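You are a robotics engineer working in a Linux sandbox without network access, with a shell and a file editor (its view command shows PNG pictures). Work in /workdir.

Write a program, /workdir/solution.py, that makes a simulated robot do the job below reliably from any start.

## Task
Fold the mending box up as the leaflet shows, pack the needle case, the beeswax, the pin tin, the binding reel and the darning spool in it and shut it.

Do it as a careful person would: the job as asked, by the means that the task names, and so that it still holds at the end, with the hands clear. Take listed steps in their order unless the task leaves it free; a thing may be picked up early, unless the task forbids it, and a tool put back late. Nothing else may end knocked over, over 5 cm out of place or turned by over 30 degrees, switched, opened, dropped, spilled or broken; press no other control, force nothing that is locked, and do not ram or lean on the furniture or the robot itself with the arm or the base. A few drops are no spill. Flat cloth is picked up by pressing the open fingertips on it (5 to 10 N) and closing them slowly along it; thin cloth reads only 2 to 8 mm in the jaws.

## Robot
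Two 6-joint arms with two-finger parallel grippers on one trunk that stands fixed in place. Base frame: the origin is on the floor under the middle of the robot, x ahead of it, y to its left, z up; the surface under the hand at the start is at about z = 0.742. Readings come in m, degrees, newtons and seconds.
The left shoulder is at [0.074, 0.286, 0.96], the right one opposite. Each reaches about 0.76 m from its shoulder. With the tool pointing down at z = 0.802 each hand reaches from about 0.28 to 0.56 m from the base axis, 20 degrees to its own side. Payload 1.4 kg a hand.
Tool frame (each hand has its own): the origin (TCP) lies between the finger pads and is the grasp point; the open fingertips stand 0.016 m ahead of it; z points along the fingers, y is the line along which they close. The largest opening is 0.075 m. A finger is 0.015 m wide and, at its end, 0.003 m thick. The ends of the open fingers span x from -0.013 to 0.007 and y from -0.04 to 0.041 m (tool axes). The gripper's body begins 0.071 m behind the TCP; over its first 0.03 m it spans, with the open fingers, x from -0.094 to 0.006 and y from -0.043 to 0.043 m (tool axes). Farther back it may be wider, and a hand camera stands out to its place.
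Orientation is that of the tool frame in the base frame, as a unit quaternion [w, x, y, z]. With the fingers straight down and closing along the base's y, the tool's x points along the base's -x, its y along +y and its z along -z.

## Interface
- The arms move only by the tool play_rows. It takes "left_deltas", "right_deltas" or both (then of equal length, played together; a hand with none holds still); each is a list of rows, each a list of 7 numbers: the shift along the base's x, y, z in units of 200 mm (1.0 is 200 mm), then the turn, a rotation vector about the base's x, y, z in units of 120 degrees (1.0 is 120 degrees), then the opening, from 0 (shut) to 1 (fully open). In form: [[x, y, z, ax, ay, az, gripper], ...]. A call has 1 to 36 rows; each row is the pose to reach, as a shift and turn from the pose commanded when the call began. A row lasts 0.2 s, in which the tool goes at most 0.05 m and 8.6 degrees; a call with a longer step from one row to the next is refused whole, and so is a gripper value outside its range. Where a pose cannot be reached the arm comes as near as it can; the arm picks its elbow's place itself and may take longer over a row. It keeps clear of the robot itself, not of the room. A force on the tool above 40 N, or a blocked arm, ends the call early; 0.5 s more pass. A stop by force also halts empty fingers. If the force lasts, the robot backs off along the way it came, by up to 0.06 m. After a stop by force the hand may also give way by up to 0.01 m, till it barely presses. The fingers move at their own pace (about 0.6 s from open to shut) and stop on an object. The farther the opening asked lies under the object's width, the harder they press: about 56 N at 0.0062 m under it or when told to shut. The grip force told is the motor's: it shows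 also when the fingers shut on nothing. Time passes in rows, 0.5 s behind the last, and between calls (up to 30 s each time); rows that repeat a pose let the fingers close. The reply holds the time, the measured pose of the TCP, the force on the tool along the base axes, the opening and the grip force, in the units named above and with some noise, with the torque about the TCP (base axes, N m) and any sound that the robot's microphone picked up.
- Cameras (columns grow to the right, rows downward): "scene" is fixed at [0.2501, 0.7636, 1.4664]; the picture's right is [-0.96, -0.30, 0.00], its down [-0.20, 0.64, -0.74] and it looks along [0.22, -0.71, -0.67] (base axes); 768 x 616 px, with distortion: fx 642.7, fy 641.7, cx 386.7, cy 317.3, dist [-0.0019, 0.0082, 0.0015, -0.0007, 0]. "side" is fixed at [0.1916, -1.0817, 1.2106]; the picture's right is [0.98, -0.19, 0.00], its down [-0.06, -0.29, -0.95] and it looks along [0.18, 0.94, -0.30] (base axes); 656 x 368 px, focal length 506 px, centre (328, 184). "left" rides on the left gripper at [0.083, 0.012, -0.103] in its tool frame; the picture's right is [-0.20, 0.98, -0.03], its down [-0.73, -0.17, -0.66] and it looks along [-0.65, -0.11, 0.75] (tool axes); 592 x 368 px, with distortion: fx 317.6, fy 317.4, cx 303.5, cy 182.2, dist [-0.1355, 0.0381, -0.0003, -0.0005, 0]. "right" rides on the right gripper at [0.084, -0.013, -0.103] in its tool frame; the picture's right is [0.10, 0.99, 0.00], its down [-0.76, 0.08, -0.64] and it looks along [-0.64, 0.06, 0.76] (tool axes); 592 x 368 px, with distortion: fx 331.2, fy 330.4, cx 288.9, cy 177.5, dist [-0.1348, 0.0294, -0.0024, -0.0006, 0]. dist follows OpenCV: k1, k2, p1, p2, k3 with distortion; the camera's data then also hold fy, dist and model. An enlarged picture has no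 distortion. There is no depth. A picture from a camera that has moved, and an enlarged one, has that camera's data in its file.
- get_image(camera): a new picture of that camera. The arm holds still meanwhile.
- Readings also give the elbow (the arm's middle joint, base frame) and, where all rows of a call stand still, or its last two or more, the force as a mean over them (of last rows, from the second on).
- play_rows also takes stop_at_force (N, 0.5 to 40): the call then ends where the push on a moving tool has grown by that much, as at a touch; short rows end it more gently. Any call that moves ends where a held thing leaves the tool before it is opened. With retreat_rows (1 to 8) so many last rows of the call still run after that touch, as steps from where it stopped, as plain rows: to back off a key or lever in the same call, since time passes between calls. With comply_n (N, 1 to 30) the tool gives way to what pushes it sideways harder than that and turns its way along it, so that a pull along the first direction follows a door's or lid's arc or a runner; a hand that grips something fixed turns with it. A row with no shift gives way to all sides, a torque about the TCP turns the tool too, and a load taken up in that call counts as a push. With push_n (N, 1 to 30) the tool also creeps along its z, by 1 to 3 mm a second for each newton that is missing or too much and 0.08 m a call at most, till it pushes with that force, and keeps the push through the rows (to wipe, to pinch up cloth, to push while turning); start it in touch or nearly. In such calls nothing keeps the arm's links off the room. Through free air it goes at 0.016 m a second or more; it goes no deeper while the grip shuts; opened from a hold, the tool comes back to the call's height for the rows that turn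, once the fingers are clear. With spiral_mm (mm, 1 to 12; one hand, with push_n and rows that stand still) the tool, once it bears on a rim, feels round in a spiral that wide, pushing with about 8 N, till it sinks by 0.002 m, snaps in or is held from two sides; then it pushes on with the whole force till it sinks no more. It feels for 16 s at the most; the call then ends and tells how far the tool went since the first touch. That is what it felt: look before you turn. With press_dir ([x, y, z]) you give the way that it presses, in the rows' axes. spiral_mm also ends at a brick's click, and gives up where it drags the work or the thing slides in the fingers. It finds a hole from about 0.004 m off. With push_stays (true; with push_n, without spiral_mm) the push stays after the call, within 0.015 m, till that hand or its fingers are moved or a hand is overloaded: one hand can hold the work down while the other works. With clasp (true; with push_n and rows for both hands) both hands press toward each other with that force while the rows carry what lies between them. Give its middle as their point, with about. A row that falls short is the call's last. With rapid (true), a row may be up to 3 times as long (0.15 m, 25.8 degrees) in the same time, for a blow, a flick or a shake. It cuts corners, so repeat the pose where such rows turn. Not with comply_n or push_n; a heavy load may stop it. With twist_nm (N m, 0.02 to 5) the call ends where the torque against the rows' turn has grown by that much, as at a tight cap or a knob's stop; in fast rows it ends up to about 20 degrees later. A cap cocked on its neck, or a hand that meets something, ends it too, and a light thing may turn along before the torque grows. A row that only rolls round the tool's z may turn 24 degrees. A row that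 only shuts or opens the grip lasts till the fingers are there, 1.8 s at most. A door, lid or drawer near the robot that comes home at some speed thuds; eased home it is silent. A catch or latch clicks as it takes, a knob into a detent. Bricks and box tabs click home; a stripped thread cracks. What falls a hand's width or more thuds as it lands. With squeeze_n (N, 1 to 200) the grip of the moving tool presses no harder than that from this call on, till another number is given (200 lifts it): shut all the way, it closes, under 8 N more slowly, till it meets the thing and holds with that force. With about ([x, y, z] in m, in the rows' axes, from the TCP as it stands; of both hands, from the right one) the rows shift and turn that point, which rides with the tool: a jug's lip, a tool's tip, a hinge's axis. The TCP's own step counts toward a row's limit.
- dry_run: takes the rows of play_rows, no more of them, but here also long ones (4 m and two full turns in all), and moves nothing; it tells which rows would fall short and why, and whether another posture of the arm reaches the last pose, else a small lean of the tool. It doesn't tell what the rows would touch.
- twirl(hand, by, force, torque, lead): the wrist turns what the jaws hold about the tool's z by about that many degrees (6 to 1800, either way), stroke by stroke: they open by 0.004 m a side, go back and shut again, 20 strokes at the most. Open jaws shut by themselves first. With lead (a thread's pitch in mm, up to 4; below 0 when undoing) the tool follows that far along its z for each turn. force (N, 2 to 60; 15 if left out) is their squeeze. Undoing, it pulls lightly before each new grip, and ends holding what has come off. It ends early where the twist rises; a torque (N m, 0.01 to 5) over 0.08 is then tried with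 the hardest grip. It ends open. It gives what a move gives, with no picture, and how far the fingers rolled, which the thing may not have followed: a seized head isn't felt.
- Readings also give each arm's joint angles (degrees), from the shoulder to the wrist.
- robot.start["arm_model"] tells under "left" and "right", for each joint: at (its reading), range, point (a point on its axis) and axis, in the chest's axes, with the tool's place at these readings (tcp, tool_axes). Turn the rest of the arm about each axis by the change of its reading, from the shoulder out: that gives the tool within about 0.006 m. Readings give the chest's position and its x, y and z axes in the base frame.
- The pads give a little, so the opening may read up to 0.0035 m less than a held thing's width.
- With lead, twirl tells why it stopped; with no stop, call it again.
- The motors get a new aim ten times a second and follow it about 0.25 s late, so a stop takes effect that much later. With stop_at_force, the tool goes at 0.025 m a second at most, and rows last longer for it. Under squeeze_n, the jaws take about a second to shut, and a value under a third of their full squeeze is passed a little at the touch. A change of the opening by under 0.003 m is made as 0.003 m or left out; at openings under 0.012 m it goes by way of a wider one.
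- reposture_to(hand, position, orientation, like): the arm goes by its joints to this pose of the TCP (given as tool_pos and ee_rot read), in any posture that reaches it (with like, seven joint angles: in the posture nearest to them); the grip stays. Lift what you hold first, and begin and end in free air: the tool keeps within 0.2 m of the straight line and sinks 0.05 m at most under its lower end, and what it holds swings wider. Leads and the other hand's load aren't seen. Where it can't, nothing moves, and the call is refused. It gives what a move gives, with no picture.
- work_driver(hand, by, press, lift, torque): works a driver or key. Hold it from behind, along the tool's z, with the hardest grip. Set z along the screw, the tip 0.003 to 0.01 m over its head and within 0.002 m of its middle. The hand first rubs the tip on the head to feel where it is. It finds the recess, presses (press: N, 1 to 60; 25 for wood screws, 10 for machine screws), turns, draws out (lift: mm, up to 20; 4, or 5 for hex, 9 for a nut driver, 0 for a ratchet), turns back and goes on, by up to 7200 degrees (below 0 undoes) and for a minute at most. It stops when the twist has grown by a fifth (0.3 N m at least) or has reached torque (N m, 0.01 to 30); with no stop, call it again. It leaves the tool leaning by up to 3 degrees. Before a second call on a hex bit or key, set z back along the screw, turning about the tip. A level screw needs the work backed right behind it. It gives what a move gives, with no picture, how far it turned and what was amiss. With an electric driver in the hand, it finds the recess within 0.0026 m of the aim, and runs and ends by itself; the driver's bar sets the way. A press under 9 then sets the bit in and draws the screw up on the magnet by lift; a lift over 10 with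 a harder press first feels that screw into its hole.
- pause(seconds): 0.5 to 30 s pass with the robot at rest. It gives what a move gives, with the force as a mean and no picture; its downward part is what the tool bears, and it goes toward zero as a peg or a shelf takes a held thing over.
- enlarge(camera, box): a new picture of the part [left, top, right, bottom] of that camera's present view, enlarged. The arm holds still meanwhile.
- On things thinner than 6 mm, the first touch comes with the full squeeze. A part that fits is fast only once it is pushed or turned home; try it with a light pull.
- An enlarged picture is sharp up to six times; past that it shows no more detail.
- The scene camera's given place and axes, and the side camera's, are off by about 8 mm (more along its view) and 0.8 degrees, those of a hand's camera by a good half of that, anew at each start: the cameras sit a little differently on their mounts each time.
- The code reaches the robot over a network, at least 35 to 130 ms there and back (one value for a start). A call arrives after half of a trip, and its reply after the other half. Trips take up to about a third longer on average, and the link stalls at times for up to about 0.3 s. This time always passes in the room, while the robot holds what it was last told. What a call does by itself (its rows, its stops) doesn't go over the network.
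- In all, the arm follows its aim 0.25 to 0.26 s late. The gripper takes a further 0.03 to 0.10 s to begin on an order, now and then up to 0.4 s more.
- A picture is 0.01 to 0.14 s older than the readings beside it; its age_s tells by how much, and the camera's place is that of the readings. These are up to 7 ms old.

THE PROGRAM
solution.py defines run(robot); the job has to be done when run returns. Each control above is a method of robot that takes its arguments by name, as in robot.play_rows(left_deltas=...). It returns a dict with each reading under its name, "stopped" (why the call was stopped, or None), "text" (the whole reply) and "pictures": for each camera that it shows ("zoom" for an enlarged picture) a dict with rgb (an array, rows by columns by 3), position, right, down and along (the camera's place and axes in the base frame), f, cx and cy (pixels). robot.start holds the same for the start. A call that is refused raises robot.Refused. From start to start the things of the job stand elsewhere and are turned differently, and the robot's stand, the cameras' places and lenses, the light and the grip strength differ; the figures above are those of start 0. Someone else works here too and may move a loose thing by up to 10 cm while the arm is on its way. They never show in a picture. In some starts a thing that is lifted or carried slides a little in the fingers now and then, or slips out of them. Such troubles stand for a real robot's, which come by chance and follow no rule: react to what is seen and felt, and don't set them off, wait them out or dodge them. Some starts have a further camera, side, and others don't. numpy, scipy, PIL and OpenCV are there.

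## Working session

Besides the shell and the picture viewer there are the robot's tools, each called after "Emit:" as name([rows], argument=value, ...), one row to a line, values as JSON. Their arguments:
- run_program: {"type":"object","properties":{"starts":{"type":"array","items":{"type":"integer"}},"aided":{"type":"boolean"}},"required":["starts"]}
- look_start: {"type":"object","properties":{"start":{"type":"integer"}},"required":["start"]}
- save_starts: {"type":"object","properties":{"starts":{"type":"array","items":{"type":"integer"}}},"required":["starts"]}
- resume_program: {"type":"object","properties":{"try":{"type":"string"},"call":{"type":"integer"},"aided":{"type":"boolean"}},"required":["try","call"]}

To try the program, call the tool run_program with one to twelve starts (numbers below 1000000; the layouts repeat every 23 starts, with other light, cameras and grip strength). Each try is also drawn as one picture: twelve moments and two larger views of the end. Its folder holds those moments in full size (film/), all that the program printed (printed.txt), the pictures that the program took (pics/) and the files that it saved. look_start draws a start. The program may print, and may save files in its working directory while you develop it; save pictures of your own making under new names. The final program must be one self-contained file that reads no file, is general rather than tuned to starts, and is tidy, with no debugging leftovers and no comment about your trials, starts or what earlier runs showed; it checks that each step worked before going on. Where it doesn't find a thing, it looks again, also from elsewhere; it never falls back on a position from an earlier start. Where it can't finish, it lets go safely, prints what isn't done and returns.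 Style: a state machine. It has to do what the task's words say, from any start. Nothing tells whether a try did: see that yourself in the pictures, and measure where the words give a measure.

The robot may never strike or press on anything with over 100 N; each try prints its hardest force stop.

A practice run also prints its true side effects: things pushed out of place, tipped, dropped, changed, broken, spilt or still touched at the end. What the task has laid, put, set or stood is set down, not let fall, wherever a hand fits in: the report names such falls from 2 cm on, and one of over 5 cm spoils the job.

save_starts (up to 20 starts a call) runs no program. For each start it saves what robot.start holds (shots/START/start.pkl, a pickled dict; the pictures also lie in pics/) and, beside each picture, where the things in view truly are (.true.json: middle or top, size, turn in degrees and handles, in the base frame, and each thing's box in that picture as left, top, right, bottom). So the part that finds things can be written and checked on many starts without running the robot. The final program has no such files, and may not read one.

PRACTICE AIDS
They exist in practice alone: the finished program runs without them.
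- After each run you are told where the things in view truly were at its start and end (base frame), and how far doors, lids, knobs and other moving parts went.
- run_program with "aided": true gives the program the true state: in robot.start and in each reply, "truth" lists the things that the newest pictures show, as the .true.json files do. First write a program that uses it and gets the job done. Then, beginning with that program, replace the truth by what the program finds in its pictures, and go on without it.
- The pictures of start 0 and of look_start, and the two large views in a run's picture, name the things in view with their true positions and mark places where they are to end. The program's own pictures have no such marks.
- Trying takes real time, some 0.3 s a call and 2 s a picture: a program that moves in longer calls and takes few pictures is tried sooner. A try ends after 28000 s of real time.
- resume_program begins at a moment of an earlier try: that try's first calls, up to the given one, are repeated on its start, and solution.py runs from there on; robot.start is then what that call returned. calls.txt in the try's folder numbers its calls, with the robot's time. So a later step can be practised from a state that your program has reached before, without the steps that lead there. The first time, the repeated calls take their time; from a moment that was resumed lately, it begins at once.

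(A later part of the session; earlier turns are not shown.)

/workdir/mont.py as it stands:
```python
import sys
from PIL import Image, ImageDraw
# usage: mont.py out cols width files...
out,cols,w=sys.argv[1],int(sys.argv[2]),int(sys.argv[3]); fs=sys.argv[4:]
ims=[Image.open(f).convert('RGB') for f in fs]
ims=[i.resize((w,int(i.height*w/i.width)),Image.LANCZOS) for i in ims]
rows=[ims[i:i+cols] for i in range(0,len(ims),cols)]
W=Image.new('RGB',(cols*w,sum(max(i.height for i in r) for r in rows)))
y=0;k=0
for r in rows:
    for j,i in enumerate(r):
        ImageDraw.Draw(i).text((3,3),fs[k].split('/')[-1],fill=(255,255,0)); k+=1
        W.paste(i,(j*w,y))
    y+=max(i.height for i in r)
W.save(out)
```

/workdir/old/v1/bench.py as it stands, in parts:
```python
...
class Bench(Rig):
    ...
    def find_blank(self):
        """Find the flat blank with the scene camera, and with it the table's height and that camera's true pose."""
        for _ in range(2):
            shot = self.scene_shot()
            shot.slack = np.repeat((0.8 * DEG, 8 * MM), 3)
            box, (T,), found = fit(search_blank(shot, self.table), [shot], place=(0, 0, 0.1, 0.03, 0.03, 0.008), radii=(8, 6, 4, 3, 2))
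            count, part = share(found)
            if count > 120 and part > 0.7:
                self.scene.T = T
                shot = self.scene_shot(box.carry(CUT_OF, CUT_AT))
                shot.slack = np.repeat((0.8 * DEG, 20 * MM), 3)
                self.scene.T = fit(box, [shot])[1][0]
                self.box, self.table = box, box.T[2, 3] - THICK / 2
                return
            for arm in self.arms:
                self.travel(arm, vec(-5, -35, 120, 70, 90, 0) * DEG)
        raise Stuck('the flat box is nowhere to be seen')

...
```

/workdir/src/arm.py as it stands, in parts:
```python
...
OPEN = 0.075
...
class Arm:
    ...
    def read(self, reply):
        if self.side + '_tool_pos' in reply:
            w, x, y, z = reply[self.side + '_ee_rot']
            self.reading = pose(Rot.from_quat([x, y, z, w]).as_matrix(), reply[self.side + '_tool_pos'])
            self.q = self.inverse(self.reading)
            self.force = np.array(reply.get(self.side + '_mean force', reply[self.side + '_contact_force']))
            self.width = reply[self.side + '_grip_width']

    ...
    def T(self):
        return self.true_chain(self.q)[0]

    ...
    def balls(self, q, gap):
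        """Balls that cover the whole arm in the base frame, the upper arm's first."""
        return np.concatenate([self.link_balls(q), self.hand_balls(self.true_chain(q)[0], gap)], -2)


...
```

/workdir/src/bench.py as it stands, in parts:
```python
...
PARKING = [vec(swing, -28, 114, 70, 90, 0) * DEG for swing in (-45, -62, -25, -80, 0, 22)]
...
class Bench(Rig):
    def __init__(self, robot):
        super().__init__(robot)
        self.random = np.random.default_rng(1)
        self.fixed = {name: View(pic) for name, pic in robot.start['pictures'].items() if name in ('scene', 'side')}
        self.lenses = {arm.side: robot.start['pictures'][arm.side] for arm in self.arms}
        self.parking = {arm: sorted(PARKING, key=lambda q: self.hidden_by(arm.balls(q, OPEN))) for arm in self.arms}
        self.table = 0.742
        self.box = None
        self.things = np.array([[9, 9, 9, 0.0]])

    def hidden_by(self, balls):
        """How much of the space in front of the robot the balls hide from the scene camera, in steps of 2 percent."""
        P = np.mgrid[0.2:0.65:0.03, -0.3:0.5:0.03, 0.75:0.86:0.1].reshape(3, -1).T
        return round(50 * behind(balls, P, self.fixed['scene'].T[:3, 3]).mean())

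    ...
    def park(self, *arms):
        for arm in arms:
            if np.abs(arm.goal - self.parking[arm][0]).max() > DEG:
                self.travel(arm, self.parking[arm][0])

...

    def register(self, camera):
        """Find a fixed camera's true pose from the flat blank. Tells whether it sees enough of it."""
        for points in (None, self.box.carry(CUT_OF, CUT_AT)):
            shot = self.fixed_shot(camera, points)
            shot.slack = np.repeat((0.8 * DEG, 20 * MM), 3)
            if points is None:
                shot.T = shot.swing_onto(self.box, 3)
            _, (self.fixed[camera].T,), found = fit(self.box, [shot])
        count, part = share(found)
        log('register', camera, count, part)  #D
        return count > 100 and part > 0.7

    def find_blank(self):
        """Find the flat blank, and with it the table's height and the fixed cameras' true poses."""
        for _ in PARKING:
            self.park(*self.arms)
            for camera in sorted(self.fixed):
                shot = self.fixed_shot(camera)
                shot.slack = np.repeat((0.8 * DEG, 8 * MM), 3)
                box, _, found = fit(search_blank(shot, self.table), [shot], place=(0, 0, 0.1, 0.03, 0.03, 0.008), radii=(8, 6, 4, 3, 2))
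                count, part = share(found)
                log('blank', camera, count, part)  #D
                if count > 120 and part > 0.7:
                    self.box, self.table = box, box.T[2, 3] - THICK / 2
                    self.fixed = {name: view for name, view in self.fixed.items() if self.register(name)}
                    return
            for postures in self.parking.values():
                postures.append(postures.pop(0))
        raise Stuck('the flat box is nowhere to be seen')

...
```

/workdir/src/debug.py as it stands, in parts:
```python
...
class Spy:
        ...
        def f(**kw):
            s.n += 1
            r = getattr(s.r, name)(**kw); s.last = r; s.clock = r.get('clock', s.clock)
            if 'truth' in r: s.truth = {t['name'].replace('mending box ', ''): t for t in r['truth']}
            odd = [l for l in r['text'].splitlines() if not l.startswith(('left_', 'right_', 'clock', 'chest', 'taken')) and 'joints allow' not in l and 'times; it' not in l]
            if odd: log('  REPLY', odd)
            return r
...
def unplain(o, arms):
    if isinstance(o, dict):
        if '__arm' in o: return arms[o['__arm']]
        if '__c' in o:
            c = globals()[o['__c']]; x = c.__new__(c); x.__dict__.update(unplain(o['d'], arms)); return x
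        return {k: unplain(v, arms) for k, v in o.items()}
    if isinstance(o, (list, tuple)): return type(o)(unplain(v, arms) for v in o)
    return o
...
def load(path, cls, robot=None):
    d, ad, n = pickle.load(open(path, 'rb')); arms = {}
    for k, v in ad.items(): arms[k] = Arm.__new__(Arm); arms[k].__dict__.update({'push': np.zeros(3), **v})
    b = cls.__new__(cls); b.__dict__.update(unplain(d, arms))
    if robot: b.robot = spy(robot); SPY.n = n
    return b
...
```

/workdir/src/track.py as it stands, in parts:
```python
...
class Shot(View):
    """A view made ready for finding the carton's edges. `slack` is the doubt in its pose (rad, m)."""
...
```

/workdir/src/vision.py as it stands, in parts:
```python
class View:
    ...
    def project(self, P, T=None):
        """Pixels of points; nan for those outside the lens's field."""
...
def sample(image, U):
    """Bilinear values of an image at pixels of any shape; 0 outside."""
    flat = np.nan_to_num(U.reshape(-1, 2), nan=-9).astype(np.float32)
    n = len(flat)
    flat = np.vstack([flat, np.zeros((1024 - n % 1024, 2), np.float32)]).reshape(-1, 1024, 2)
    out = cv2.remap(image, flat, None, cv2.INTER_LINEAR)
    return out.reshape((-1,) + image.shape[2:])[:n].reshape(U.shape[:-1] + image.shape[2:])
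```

```bash
cd /workdir && cat src/x.py src/e.py src/r.py; cat build.sh mk.sh dev.py mock.py dry.py last.sh; ls old old/v1
```

```text
class Lab(Planner):
    def look(self, tag=''):
        if isinstance(self.robot.r, globals().get('Mock', ())): return
        shot = self.scene_shot(self.box.carry(CUT_OF, CUT_AT))
        tell(tag)
        def tp(t): t = t['mending box']; return pose(rot(UP * t['yaw'] * DEG), t['centre'])
        T = self.box0.T @ inv(tp(self.truth0)) @ tp(SPY.truth) if 'mending box' in SPY.truth else self.box.T.copy()
        T[2, 3] = self.box0.T[2, 3]
        box = Carton(T, {**self.box.angles, **true_angles()})
        self.box, _, found = fit(box, [shot], place=(0, 0, 0.02, 0.003, 0.003, 0), radii=(5, 3, 2))
        log('  fit', share(found), local(self, T[:3, 3]))

    def glance(self, arm, tag):
        if isinstance(self.robot.r, globals().get('Mock', ())): return
        self.robot.get_image(camera=arm.side); t = true_angles()
        log(' ', tag, 'err', (arm.tip - apply(arm.aim, TIP)) @ self.box.T[:3, :3] / MM, 'push', arm.push @ self.box.T[:3, :3], 'w', arm.width / MM,
            ' '.join('%s=%g' % kv for kv in sorted(t.items()) if abs(kv[1] - self.box[kv[0]]) > 3), SPY.truth.get('mending box', {}).get('tilt'))

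    def unpin(self, arm):
        if arm.push.any():
            self.park(self.other(arm))
            self.move(arm); self.move(arm, shifted(arm.aim, 0.04 * UP))

    def begin(self, step):
        stock = Repertoire(self.box, step.script, step.options); plan = self.plan(stock, step.hold)
        if (plan is None or plan.merit < 0) and step.script is not carrying:
            C = [(x, y, w, pose(rot(UP * w * DEG), (x, y, self.box.T[2, 3]))) for x in (.36, .40, .44) for y in (.15, .2, .25) for w in range(-110, 21, 10)]
            for x, y, w, T in sorted(C, key=lambda c: np.dot(apart(c[3], self.box.T), (1, .15))):
                if all((p := self.plan(stock, step.hold, T @ pose(rot(UP * d * DEG)) @ inv(self.box.T), 0.2)) and p.merit > 0.2 for d in (0, 6, -6)):
                    log('relocate', x, y, w); self.carry(['front'] * (self.box['inner'] > 80) or [p for p in ('sideL', 'sideR') if self.box[p] > 25], x, y, w, (0, 20, 35))
                    plan = self.plan(Repertoire(self.box, step.script, step.options), step.hold); break
        if plan is None: raise Stuck('no plan for ' + step.script.__name__)
        arm, other = plan.arm, self.other(plan.arm)
        log('==', step.script.__name__, arm.side, {k: v for k, v in plan.option.items() if k != 'route'}, plan.merit, None if plan.pin is None else local(self, apply(plan.pin, TIP)))
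        for a in self.arms: self.unpin(a); a.bias = np.zeros(3)
        way = step.script(self.box, **plan.option)[0]
        if step.hold:
            self.park(arm)
            self.travel(other, other.reach(shifted(plan.pin, 0.04 * UP)), 0.0)
            self.move(other, shifted(plan.pin, 0.004 * UP), speed=0.05); self.move(other, push=-step.hold[0] * UP)
        else:
            self.park(other)
        self.travel(arm, arm.reach(way[0].T), way[0].gap)
        self.look()
        return arm, step.script(self.box, **plan.option)[0]

    def go(self, arm, way, *phases, speed=0.06):
        self.follow({arm: [(s.T, s.gap, s.push) for s in way if s.phase in phases]}, speed)

    def bear(self, arm, stations, brace=None, limit=14):
        """Push through the stations, with as much force as it takes to keep up with them. At `brace` the other hand pushes back."""
        extra = 0
        for s in stations:
            usual, way = np.linalg.norm(s.push), unit(s.push)
            for _ in range(4):
                force = np.clip(usual + extra, 0, limit)
                paths = {arm: (s.T, s.gap, force * way)}
                if brace:
                    paths[self.other(arm)] = brace.T, brace.gap, unit(brace.push) * max(2, 1 - force * way @ unit(brace.push))
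                self.follow({a: [(shifted(T, 0.45 * MM * push), gap, push)] for a, (T, gap, push) in paths.items()}, 0.04)
                lag = sum((apply(a.aim, TIP) - a.tip) @ (way if a is arm else -way) for a in paths)
                extra = force - usual + 230 * lag / len(paths)
                if lag < 3 * MM or force == limit:
                    break
            self.glance(arm, '%s %d' % (s.phase, sum(s.box[n] for n in s.touch)))

    def shut(self):
        steps = (S_LID, S_STEADY, S_TUCK)
        stocks = [Repertoire(self.box, s.script, s.options) for s in steps]
        self.team = team = self.duet(stocks[0], stocks[1:]); self.team = [(p.arm, p.option) for p in team]
        for p in team: log('==', p.arm.side, p.option, p.merit)
        one, two = team[0].arm, team[1].arm
        way = lambda k: steps[k].script(self.box, **team[k].option)[0]
        self.park(one); hold = way(1)
        self.travel(two, two.reach(hold[0].T), hold[0].gap); self.look(); hold = way(1)
        self.go(two, hold, 'near'); self.settle(two); self.go(two, hold, 'meet', 'hold', speed=0.03); self.glance(two, 'hold')
        push = way(0); self.travel(one, one.reach(push[0].T), 0.0); self.look(); push = way(0)
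        self.go(one, push, 'near'); self.settle(one)
        self.bear(one, [s for s in push if s.phase == 'raise']); self.peep()
        self.bear(one, [s for s in push if s.phase == 'lower']); self.peep(); self.go(two, hold, 'leave', speed=0.03); self.box = self.box.bent(back=90, lid=58); self.look('lowered')

    def peep(self):
        if isinstance(self.robot.r, globals().get('Mock', ())): return
        self.scene_shot(self.box.carry(CUT_OF, CUT_AT)); tell('peep')
        self.sideview = View(self.robot.get_image(camera='side')['pictures']['side']); peek(self, self.box.at(0, 0, 60), 0.11, ['side'])

    def tuck(self):
        (one, o1), _, (two, o2) = self.team
        push, tuck = lid_push(self.box, **o1)[0], tucking(self.box, **o2)[0]
        two.bias = np.zeros(3)
        self.travel(two, two.reach(tuck[0].T), tuck[0].gap); self.go(two, tuck, 'near'); self.settle(two); self.peep()
        self.go(two, tuck, 'hold', speed=0.03); self.glance(two, 'hold')
        self.go(one, push, 'round'); self.settle(one); self.peep()
        brace = [s for s in push if s.phase == 'brace'][0]
        self.move(one, brace.T, speed=0.03); self.glance(one, 'brace'); back = self.box.along(0, 1); unloaded = one.bias, two.bias
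        for s in tuck:
            if s.phase == 'free': one.bias, two.bias = unloaded
            if s.phase in ('tuck', 'free', 'shut', 'press'):
                counter = -back * max(s.push @ back, 0)
                self.follow({two: [(shifted(s.T, 0.45 * MM * s.push), s.gap, s.push)], one: [(shifted(brace.T, 0.45 * MM * counter), 0.0, counter)]}, 0.03)
                if s.phase == 'tuck': self.settle(one, two, within=1.5 * MM, free={one: [back], two: [back, UP]})
                self.glance(two, s.phase); self.peep()
        self.robot.pause(seconds=3); self.peep()
        self.go(one, push, 'leave'); self.peep(); self.go(two, tuck, 'ease', 'leave'); self.box = self.box.bent(lid=90, flap=90); self.park(one, two); self.look('shut')

    def simple(self, step, hold=0):
        arm, way = self.begin(step)
        for phase in dict.fromkeys(s.phase for s in way[1:]):
            part = [s for s in way if s.phase == phase]
            if phase in ('bend', 'raise', 'roll') and part[0].push.any(): self.bear(arm, part)
            else:
                self.go(arm, way, phase, speed=0.03 if phase in ('meet', 'grip', 'press') else 0.06)
                if phase in ('grip', 'bend', 'lift', 'press'): self.glance(arm, phase)
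            if phase == 'near': self.settle(arm)
            if phase == 'press' and step.script is rolling:
                self.move(arm, squeeze_n=10); self.glance(arm, 'sq')
                for n in (10, 16, 22):
                    self.move(arm, shifted(arm.aim, -0.001 * UP), push=-n * UP); self.robot.pause(seconds=1); self.glance(arm, 'down')
                self.move(arm); self.glance(arm, 'rest'); self.move(arm, gap=0.014, speed=0.003); self.glance(arm, 'loose'); self.move(arm, squeeze_n=200)
            if phase in ('bend', 'carry') and hold: self.robot.pause(seconds=hold)
        self.box = way[-1].box
        self.look('done')
        return arm

    def carry(self, panels, x, y, yaw, twists=(0,)):
        T = pose(rot(UP * yaw * DEG), (x, y, self.box.T[2, 3]))
        self.simple(s_carry(panels, [blend(self.box.T, T, t) for t in (.25, .5, .75, 1)], twists))


CK = '040_start18/ck_lowered'
def job(b):
    b.tuck()

def run(robot):
    b = load('/workdir/runs/%s.pkl' % CK, Lab, robot)
    try: job(b)
    except Exception:
        import traceback; log(traceback.format_exc()[-600:])
#!/bin/bash
# build.sh mod1 mod2 ... : dev build
cd /workdir/src; cat base.py carton.py vision.py track.py arm.py bench.py debug.py $(for m in "$@"; do echo $m.py; done) > ../solution.py; python3 -m py_compile ../solution.py
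#!/bin/bash
cd /workdir; ./build.sh ways plan steps0 x e r && python3 dry.py 2>&1 | tail -${1:-30}
import pickle,sys,glob,time,os
MODS=['base','carton','vision','track','arm','bench','debug']+[m for m in os.environ.get('M','').split() if m]
for m in MODS: exec(compile(open(f'/workdir/src/{m}.py').read(),f'/workdir/src/{m}.py','exec'))
np.set_printoptions(linewidth=200,suppress=True,precision=3)
# kinematic mock robot; exec'd after dev
class Mock:
    Refused = Exception
    def __init__(s, start):
        s.start = start; s.state = {k: v for k, v in start.items() if k != 'pictures'}; s.state.update(stopped=None, text=''); s.rows = 0; s.bench = None
        s.cmd = {}
        for side in ('left', 'right'):
            w, x, y, z = start[side + '_ee_rot']; s.cmd[side] = pose(Rot.from_quat([x, y, z, w]).as_matrix(), start[side + '_tool_pos'])
    def adopt(s, b):
        s.bench = b
        for a in b.arms: s.cmd[a.side] = a.command.copy(); s.show(a.side, a.reading)
    def show(s, side, T):
        x, y, z, w = Rot.from_matrix(T[:3, :3]).as_quat(); s.state[side + '_ee_rot'] = [w, x, y, z]; s.state[side + '_tool_pos'] = T[:3, 3].tolist()
    def play_rows(s, **kw):
        for side in ('left', 'right'):
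            rows = kw.get(side + '_deltas')
            if rows:
                assert 1 <= len(rows) <= 36 and np.isfinite(rows).all()
                r = np.array(rows[-1]); T = s.cmd[side]
                s.cmd[side] = T = pose(rot(r[3:6] * 120 * DEG) @ T[:3, :3], T[:3, 3] + r[:3] * 0.2)
                if s.bench: a = getattr(s.bench, side); T = a.chain(a.goal)[0]
                s.show(side, T); s.state[side + '_grip_width'] = max(r[6] * OPEN, 0.0021); n = len(rows)
        s.state['clock'] += 0.2 * n + 0.6
        return dict(s.state)
    def pause(s, seconds): s.state['clock'] += seconds; return dict(s.state)
    def get_image(s, camera): return dict(s.state, pictures=s.start['pictures'])
    def enlarge(s, camera, box): return dict(s.state, pictures={'zoom': s.start['pictures'][camera]})
import os; os.environ['M']='ways plan steps0 x e r'
from dev import *
import dev
exec(open('mock.py').read(),dev.__dict__)
os.chdir('/tmp'); os.system('rm -f log.txt')
n=int(CK.split('start')[1].split('/')[0]); m=dev.Mock(pickle.load(open('/workdir/shots/%d/start.pkl'%(n%23),'rb')))
b=load('/workdir/runs/%s.pkl'%CK,Lab,m); m.adopt(b); print('resume at',dev.SPY.n); t=time.time()
try: job(b)
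finally: os.system('cut -c1-200 log.txt|grep -v SAVED'); print(time.time()-t)
#!/bin/bash
# last.sh [n pics] [cols] [width]: log of newest run and montage of its last pictures
d=runs/$(ls runs | tail -1); echo $d; grep -v '  fit\|\] *| TRUE' $d/log.txt | sed -E 's/([0-9]\.[0-9])[0-9]+ /\1 /g; s/ +/ /g; s/ [a-zA-Z]+=-?[012](\.[0-9])?( |$)/ /g; s/ [a-zA-Z]+=-?[012](\.[0-9])?( |$)/ /g' | sed -E 's/ (rear|ear|side|wing)[LR]=(8[789]|9[01])(\.[0-9])?//g; s/ (front=89.4|inner=98.5|top=80.4)//g' | cut -c1-220 | tail -${N:-70}; tail -5 $d/printed.txt
[ -n "$1" ] && python3 mont.py pics/m.png ${2:-3} ${3:-480} $(ls $d/pics/*.png | tail -$1)
old:
arm0.py
arm1.py
bench1.py
side_press.py
v1

old/v1:
arm.py
base.py
bench.py
carton.py
debug.py
e.py
plan.py
r.py
steps0.py
track.py
vision.py
ways.py
x.py
```

```bash
cd /workdir; for d in runs/043_*; do echo $d $(grep -v REPLY $d/log.txt | cut -c1-45 | sed 's/\[[0-9. ]*$//; s/register/r/' | tr '\n' ' '); done; grep -h REPLY runs/043_*/log.txt | cut -d' ' -f3- | cut -c1-150 | sort | uniq -c | sort -rn | head -5
```

```text
runs/043_start100 [3 6s] blank scene 467 1.0 [5 6s] r scene 467 1.0 [7 6s] r side 467 1.0 [35 48s] cal left 11 [59 87s] cal right 11 [59 87s] Traceback (most recent call last): File "solution.py", line 1341, in run save(b, 'cal'); D['hand'] = [] ~~~~^^^^^^^^^^ File "solution.py", line 931, in save pickle.dump((d, {a.side: a.__dict__ for a ~~~~~~~~~~~^^^^^^^^^^^^^^^^^^^^^^^^^^^^^^ _pickle.PicklingError: Can't pickle <class '<
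runs/043_start102 [3 5s] blank scene 425 1.0 [5 5s] r scene 429 1.0 [7 5s] r side 423 1.0 [38 48s] cal left 10 [65 91s] cal right 11 [65 91s] Traceback (most recent call last): File "solution.py", line 1341, in run save(b, 'cal'); D['hand'] = [] ~~~~^^^^^^^^^^ File "solution.py", line 931, in save pickle.dump((d, {a.side: a.__dict__ for a ~~~~~~~~~~~^^^^^^^^^^^^^^^^^^^^^^^^^^^^^^ _pickle.PicklingError: Can't pickle <class '<
runs/043_start108 [3 4s] blank scene 467 1.0 [5 4s] r scene 466 1.0 [7 4s] r side 467 1.0 [41 50s] cal left 10 [65 89s] cal right 11 [65 89s] Traceback (most recent call last): File "solution.py", line 1341, in run save(b, 'cal'); D['hand'] = [] ~~~~^^^^^^^^^^ File "solution.py", line 931, in save pickle.dump((d, {a.side: a.__dict__ for a ~~~~~~~~~~~^^^^^^^^^^^^^^^^^^^^^^^^^^^^^^ _pickle.PicklingError: Can't pickle <class '<
runs/043_start113 [3 4s] blank scene 402 0.99 [5 4s] r scene 418 1.0 [7 4s] r side 393 1.0 [35 46s] cal left 11 [59 86s] cal right 11 [59 86s] Traceback (most recent call last): File "solution.py", line 1341, in run save(b, 'cal'); D['hand'] = [] ~~~~^^^^^^^^^^ File "solution.py", line 931, in save pickle.dump((d, {a.side: a.__dict__ for a ~~~~~~~~~~~^^^^^^^^^^^^^^^^^^^^^^^^^^^^^^ _pickle.PicklingError: Can't pickle <class '<
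runs/043_start114 [3 5s] blank scene 467 1.0 [5 5s] r scene 467 1.0 [7 5s] r side 381 0.99 [35 46s] cal left 11 [62 87s] cal right 11 [62 87s] Traceback (most recent call last): File "solution.py", line 1341, in run save(b, 'cal'); D['hand'] = [] ~~~~^^^^^^^^^^ File "solution.py", line 931, in save pickle.dump((d, {a.side: a.__dict__ for a ~~~~~~~~~~~^^^^^^^^^^^^^^^^^^^^^^^^^^^^^^ _pickle.PicklingError: Can't pickle <class '<
runs/043_start92 [3 6s] blank scene 446 1.0 [5 6s] r scene 446 1.0 [7 6s] r side 467 1.0 [35 50s] cal left 11 [59 93s] cal right 11 [59 93s] Traceback (most recent call last): File "solution.py", line 1341, in run save(b, 'cal'); D['hand'] = [] ~~~~^^^^^^^^^^ File "solution.py", line 931, in save pickle.dump((d, {a.side: a.__dict__ for a ~~~~~~~~~~~^^^^^^^^^^^^^^^^^^^^^^^^^^^^^^ _pickle.PicklingError: Can't pickle <class '<
runs/043_start93 [3 6s] blank scene 467 1.0 [5 6s] r scene 467 1.0 [7 6s] r side 462 0.99 [35 51s] cal left 11 [59 91s] cal right 11 [59 91s] Traceback (most recent call last): File "solution.py", line 1341, in run save(b, 'cal'); D['hand'] = [] ~~~~^^^^^^^^^^ File "solution.py", line 931, in save pickle.dump((d, {a.side: a.__dict__ for a ~~~~~~~~~~~^^^^^^^^^^^^^^^^^^^^^^^^^^^^^^ _pickle.PicklingError: Can't pickle <class '<
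runs/043_start94 [3 6s] blank scene 393 1.0 [5 6s] r scene 393 1.0 [7 6s] r side 467 1.0 [35 46s] cal left 11 [59 85s] cal right 11 [59 85s] Traceback (most recent call last): File "solution.py", line 1341, in run save(b, 'cal'); D['hand'] = [] ~~~~^^^^^^^^^^ File "solution.py", line 931, in save pickle.dump((d, {a.side: a.__dict__ for a ~~~~~~~~~~~^^^^^^^^^^^^^^^^^^^^^^^^^^^^^^ _pickle.PicklingError: Can't pickle <class '<
runs/043_start95 [3 5s] blank scene 467 1.0 [5 5s] r scene 467 1.0 [7 5s] r side 467 1.0 [35 49s] cal left 11 [59 90s] cal right 11 [59 90s] Traceback (most recent call last): File "solution.py", line 1341, in run save(b, 'cal'); D['hand'] = [] ~~~~^^^^^^^^^^ File "solution.py", line 931, in save pickle.dump((d, {a.side: a.__dict__ for a ~~~~~~~~~~~^^^^^^^^^^^^^^^^^^^^^^^^^^^^^^ _pickle.PicklingError: Can't pickle <class '<
runs/043_start96 [3 6s] blank scene 467 1.0 [5 6s] r scene 467 1.0 [7 6s] r side 397 0.85 [35 45s] cal left 11 [62 84s] cal right 11 [62 84s] Traceback (most recent call last): File "solution.py", line 1341, in run save(b, 'cal'); D['hand'] = [] ~~~~^^^^^^^^^^ File "solution.py", line 931, in save pickle.dump((d, {a.side: a.__dict__ for a ~~~~~~~~~~~^^^^^^^^^^^^^^^^^^^^^^^^^^^^^^ _pickle.PicklingError: Can't pickle <class '<
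runs/043_start97 [3 4s] blank scene 467 1.0 [5 4s] r scene 466 1.0 [7 4s] r side 462 0.99 [35 42s] cal left 11 [62 84s] cal right 11 [62 84s] Traceback (most recent call last): File "solution.py", line 1341, in run save(b, 'cal'); D['hand'] = [] ~~~~^^^^^^^^^^ File "solution.py", line 931, in save pickle.dump((d, {a.side: a.__dict__ for a ~~~~~~~~~~~^^^^^^^^^^^^^^^^^^^^^^^^^^^^^^ _pickle.PicklingError: Can't pickle <class '<
runs/043_start99 [3 4s] blank scene 370 0.92 [5 4s] r scene 380 0.91 [7 4s] r side 399 0.94 [35 46s] cal left 11 [71 89s] cal right 11 [71 89s] Traceback (most recent call last): File "solution.py", line 1341, in run save(b, 'cal'); D['hand'] = [] ~~~~^^^^^^^^^^ File "solution.py", line 931, in save pickle.dump((d, {a.side: a.__dict__ for a ~~~~~~~~~~~^^^^^^^^^^^^^^^^^^^^^^^^^^^^^^ _pickle.PicklingError: Can't pickle <class '<
```

```bash
cd /workdir && python3 - <<'E'
import re
s=open('src/bench.py').read()
s=s.replace("""        self.parking = {arm: sorted(PARKING, key=lambda q: self.hidden_by(arm.balls(q, OPEN))) for arm in self.arms}
""","""        for arm in self.arms:
            arm.parking = sorted(PARKING, key=lambda q: self.hidden_by(arm.balls(q, OPEN)))
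""")
s=s.replace("self.parking[arm][0]","arm.parking[0]").replace("""            for postures in self.parking.values():
                postures.append(postures.pop(0))""","""            for arm in self.arms:
                arm.parking.append(arm.parking.pop(0))""")
open('src/bench.py','w').write(s)
E
for d in runs/03[2-9]* runs/04[0-2]*; do echo $d $(ls $d/pics/*zoom.png 2>/dev/null | wc -l) $(ls $d/pics/*true* 2>/dev/null| wc -l); done; ls runs/038_start18/pics | head -8; cat $(ls runs/038_start18/pics/*zoom.json | head -1); head -3 runs/038_start18/log.txt | cut -c1-300
python3 mont.py pics/m.png 3 520 $(ls runs/032_start18/pics/*zoom.png | sed -n '3p;12p') $(ls runs/036_start18/pics/*zoom.png | sed -n '2p') $(ls runs/038_start18/pics/*zoom.png | sed -n '3p;8p') $(ls runs/042_start18/pics/*zoom.png | sed -n '2p')
```

```text
runs/032_start18 21 0
runs/033_start18 3 0
runs/034_start18 4 0
runs/035_start18 4 0
runs/036_start18 8 0
runs/037_start18 5 0
runs/038_start18 9 0
runs/039_start18 9 0
runs/040_start18 18 0
runs/041_start18 26 0
runs/042_start18 30 0
580_zoom.json
580_zoom.png
582_zoom.json
582_zoom.png
590_left.json
590_left.png
594_zoom.json
594_zoom.png
{"position": [0.3586, 0.7718, 1.479], "right": [-0.971, -0.2393, 0.0], "down": [-0.1635, 0.6635, -0.7301], "along": [0.1747, -0.7089, -0.6833], "f": 1573.7, "cx": 261.2, "cy": -109.5, "age_s": 0.111}[520 0s] == carrying left {'panel': 'front', 'along': -40, 'twist': 0, 'skew': 0, 'flip': 1} 1.0 None
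[522 815s]  | TRUE [0.379, 0.253, 0.742] -19.0 0 back=35.9 earL=89.5 earR=89.5 front=89.4 inner=98.1 rearL=89.7 sideL=88.9 sideR=88.6 top=80.8
[522 815s]   fit (np.int64(256), np.float64(0.7170868347338936)) [ 0.49 -0.76  0.  ]
```

View /workdir/pics/m.png

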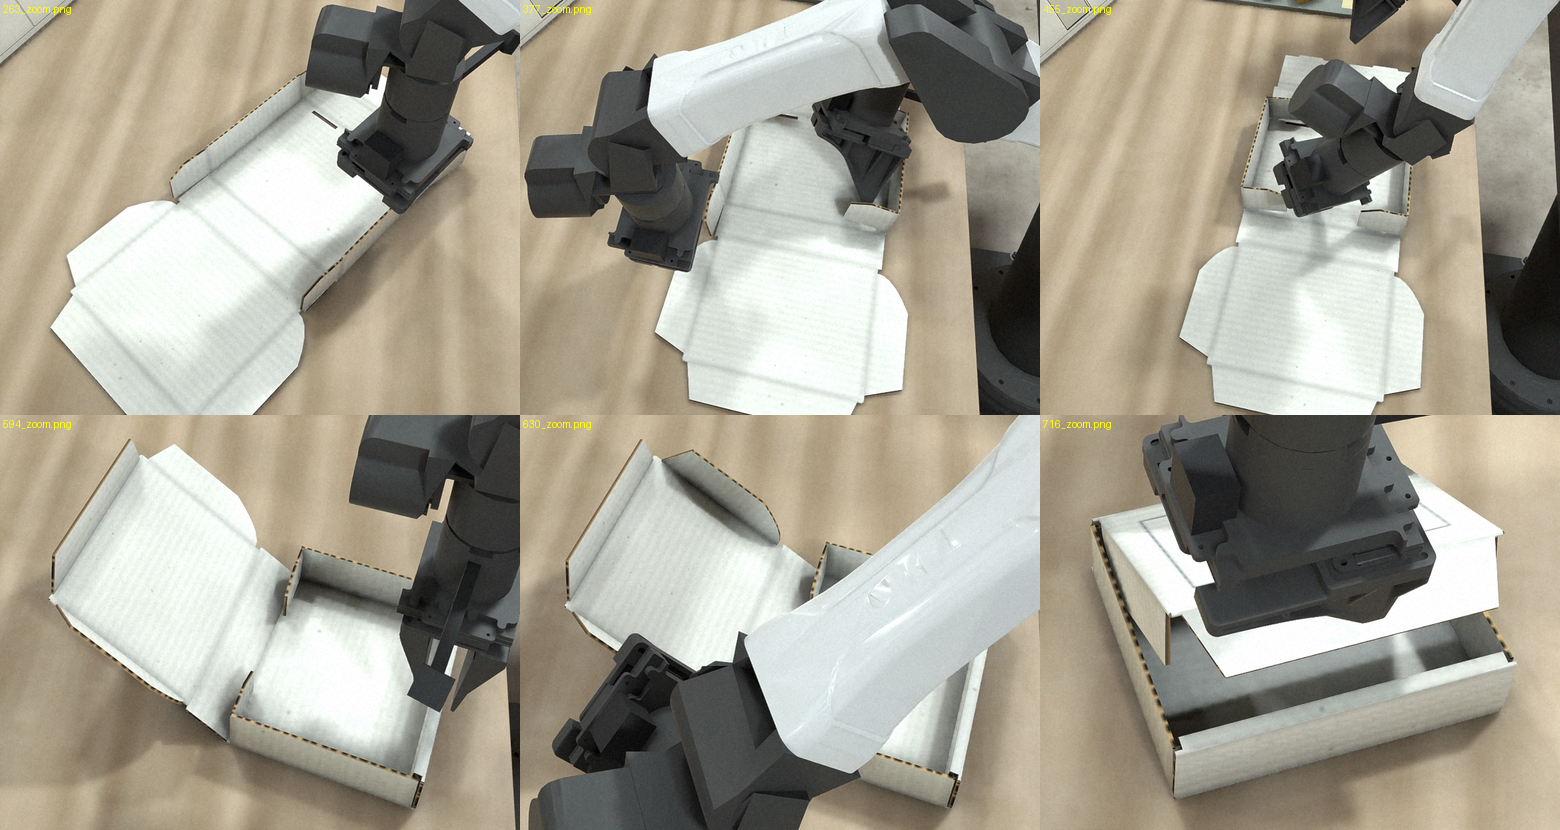

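```bash
cd /workdir && cat > data.py <<'E'
from dev import *
def reshot(s):
    pic=dict(rgb=s.rgb,right=s.T[:3,0],down=s.T[:3,1],along=s.T[:3,2],position=s.T[:3,3],f=s.f[0],fy=s.f[1],cx=s.c[0]+.5,cy=s.c[1]+.5,dist=s.dist)
    r=Shot(pic,s.T,s.balls); r.slack=s.slack; return r
def loadD(pat='runs/043_*'):
    out={}
    for d in sorted(glob.glob('/workdir/'+pat)):
        if not os.path.exists(d+'/data.pkl'): continue
        D=unplain(pickle.load(open(d+'/data.pkl','rb')),{})
        for k in ('wide','zoom'): D[k]={n:reshot(s) for n,s in D[k].items()}
        out[int(d.split('start')[1])]=D
    return out
def tile(ims,cols,name='pics/m.png'):
    h=max(i.shape[0] for i in ims); w=max(i.shape[1] for i in ims); rows=(len(ims)+cols-1)//cols
    M=np.zeros((rows*h,cols*w,3),np.uint8)
    for k,i in enumerate(ims): M[k//cols*h:k//cols*h+i.shape[0],k%cols*w:k%cols*w+i.shape[1]]=i
    cv2.imwrite('/workdir/'+name,M[...,::-1])
E
python3 - <<'E'
from data import *
DD=loadD(); ims=[]
Y,X=np.meshgrid(np.arange(.8,-.5,-.005),np.arange(1.0,0,-.005))
for n,D in DD.items():
    for c in ('scene','side'):
        s=D['wide'][c]; im=sample(s.rgb,s.project(np.stack([X,Y,0*X+D['box'].T[2,3]],-1))).copy()
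        cv2.putText(im,str(n),(3,12),0,.45,(255,0,0)); ims.append(im)
tile(ims,6)
E
```

```text
(no output)
```

View /workdir/pics/m.png

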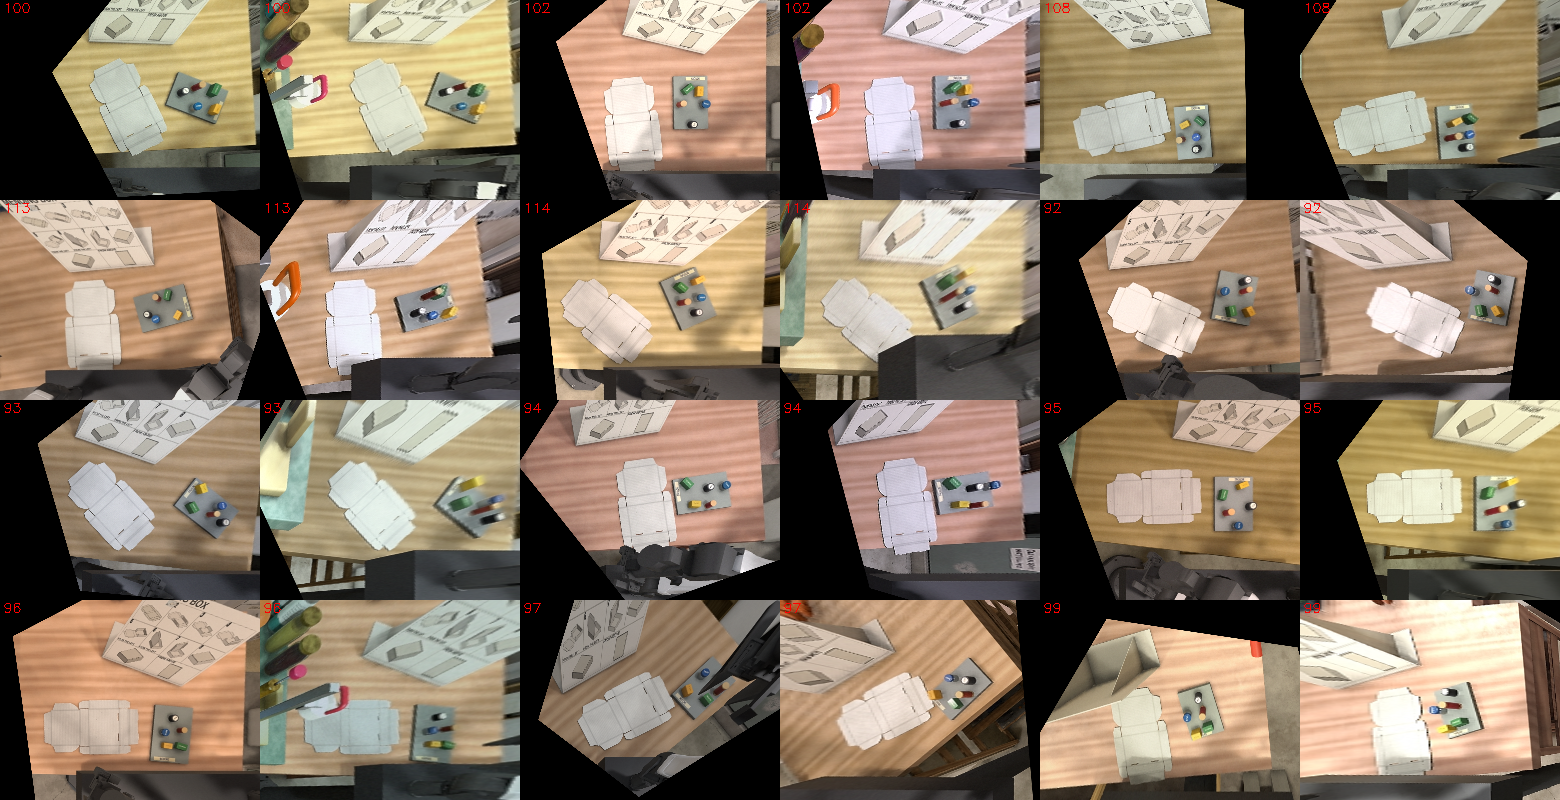

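```bash
cd /workdir && python3 - <<'E'
from data import *
DD=loadD(); ims=[]
for n,D in DD.items():
    im=cv2.resize(D['zoom']['scene'].rgb,(390,313),interpolation=cv2.INTER_AREA); cv2.putText(im,str(n),(3,14),0,.5,(255,0,0)); ims.append(im)
tile(ims,4)
for n in (92,97,114):
    print({k:v['size'] for k,v in DD[n]['truth'].items() if 'size' in v and k[:4] in('need','bees','pin ','bind','darn','noti','leaf')})
E
```

```text
{'needle case': [0.051, 0.031, 0.017], 'beeswax': [0.046, 0.029, 0.02], 'pin tin': [0.04, 0.04, 0.02], 'binding reel': [0.039, 0.039, 0.021], 'darning spool': [0.028, 0.028, 0.028], 'notions board': [0.19, 0.244, 0.009]}
{'needle case': [0.048, 0.029, 0.017], 'beeswax': [0.044, 0.028, 0.021], 'pin tin': [0.037, 0.037, 0.02], 'binding reel': [0.04, 0.04, 0.022], 'darning spool': [0.032, 0.032, 0.032], 'notions board': [0.169, 0.275, 0.009]}
{'needle case': [0.048, 0.029, 0.019], 'beeswax': [0.046, 0.029, 0.021], 'pin tin': [0.036, 0.036, 0.02], 'binding reel': [0.037, 0.037, 0.019], 'darning spool': [0.031, 0.031, 0.031]}
```

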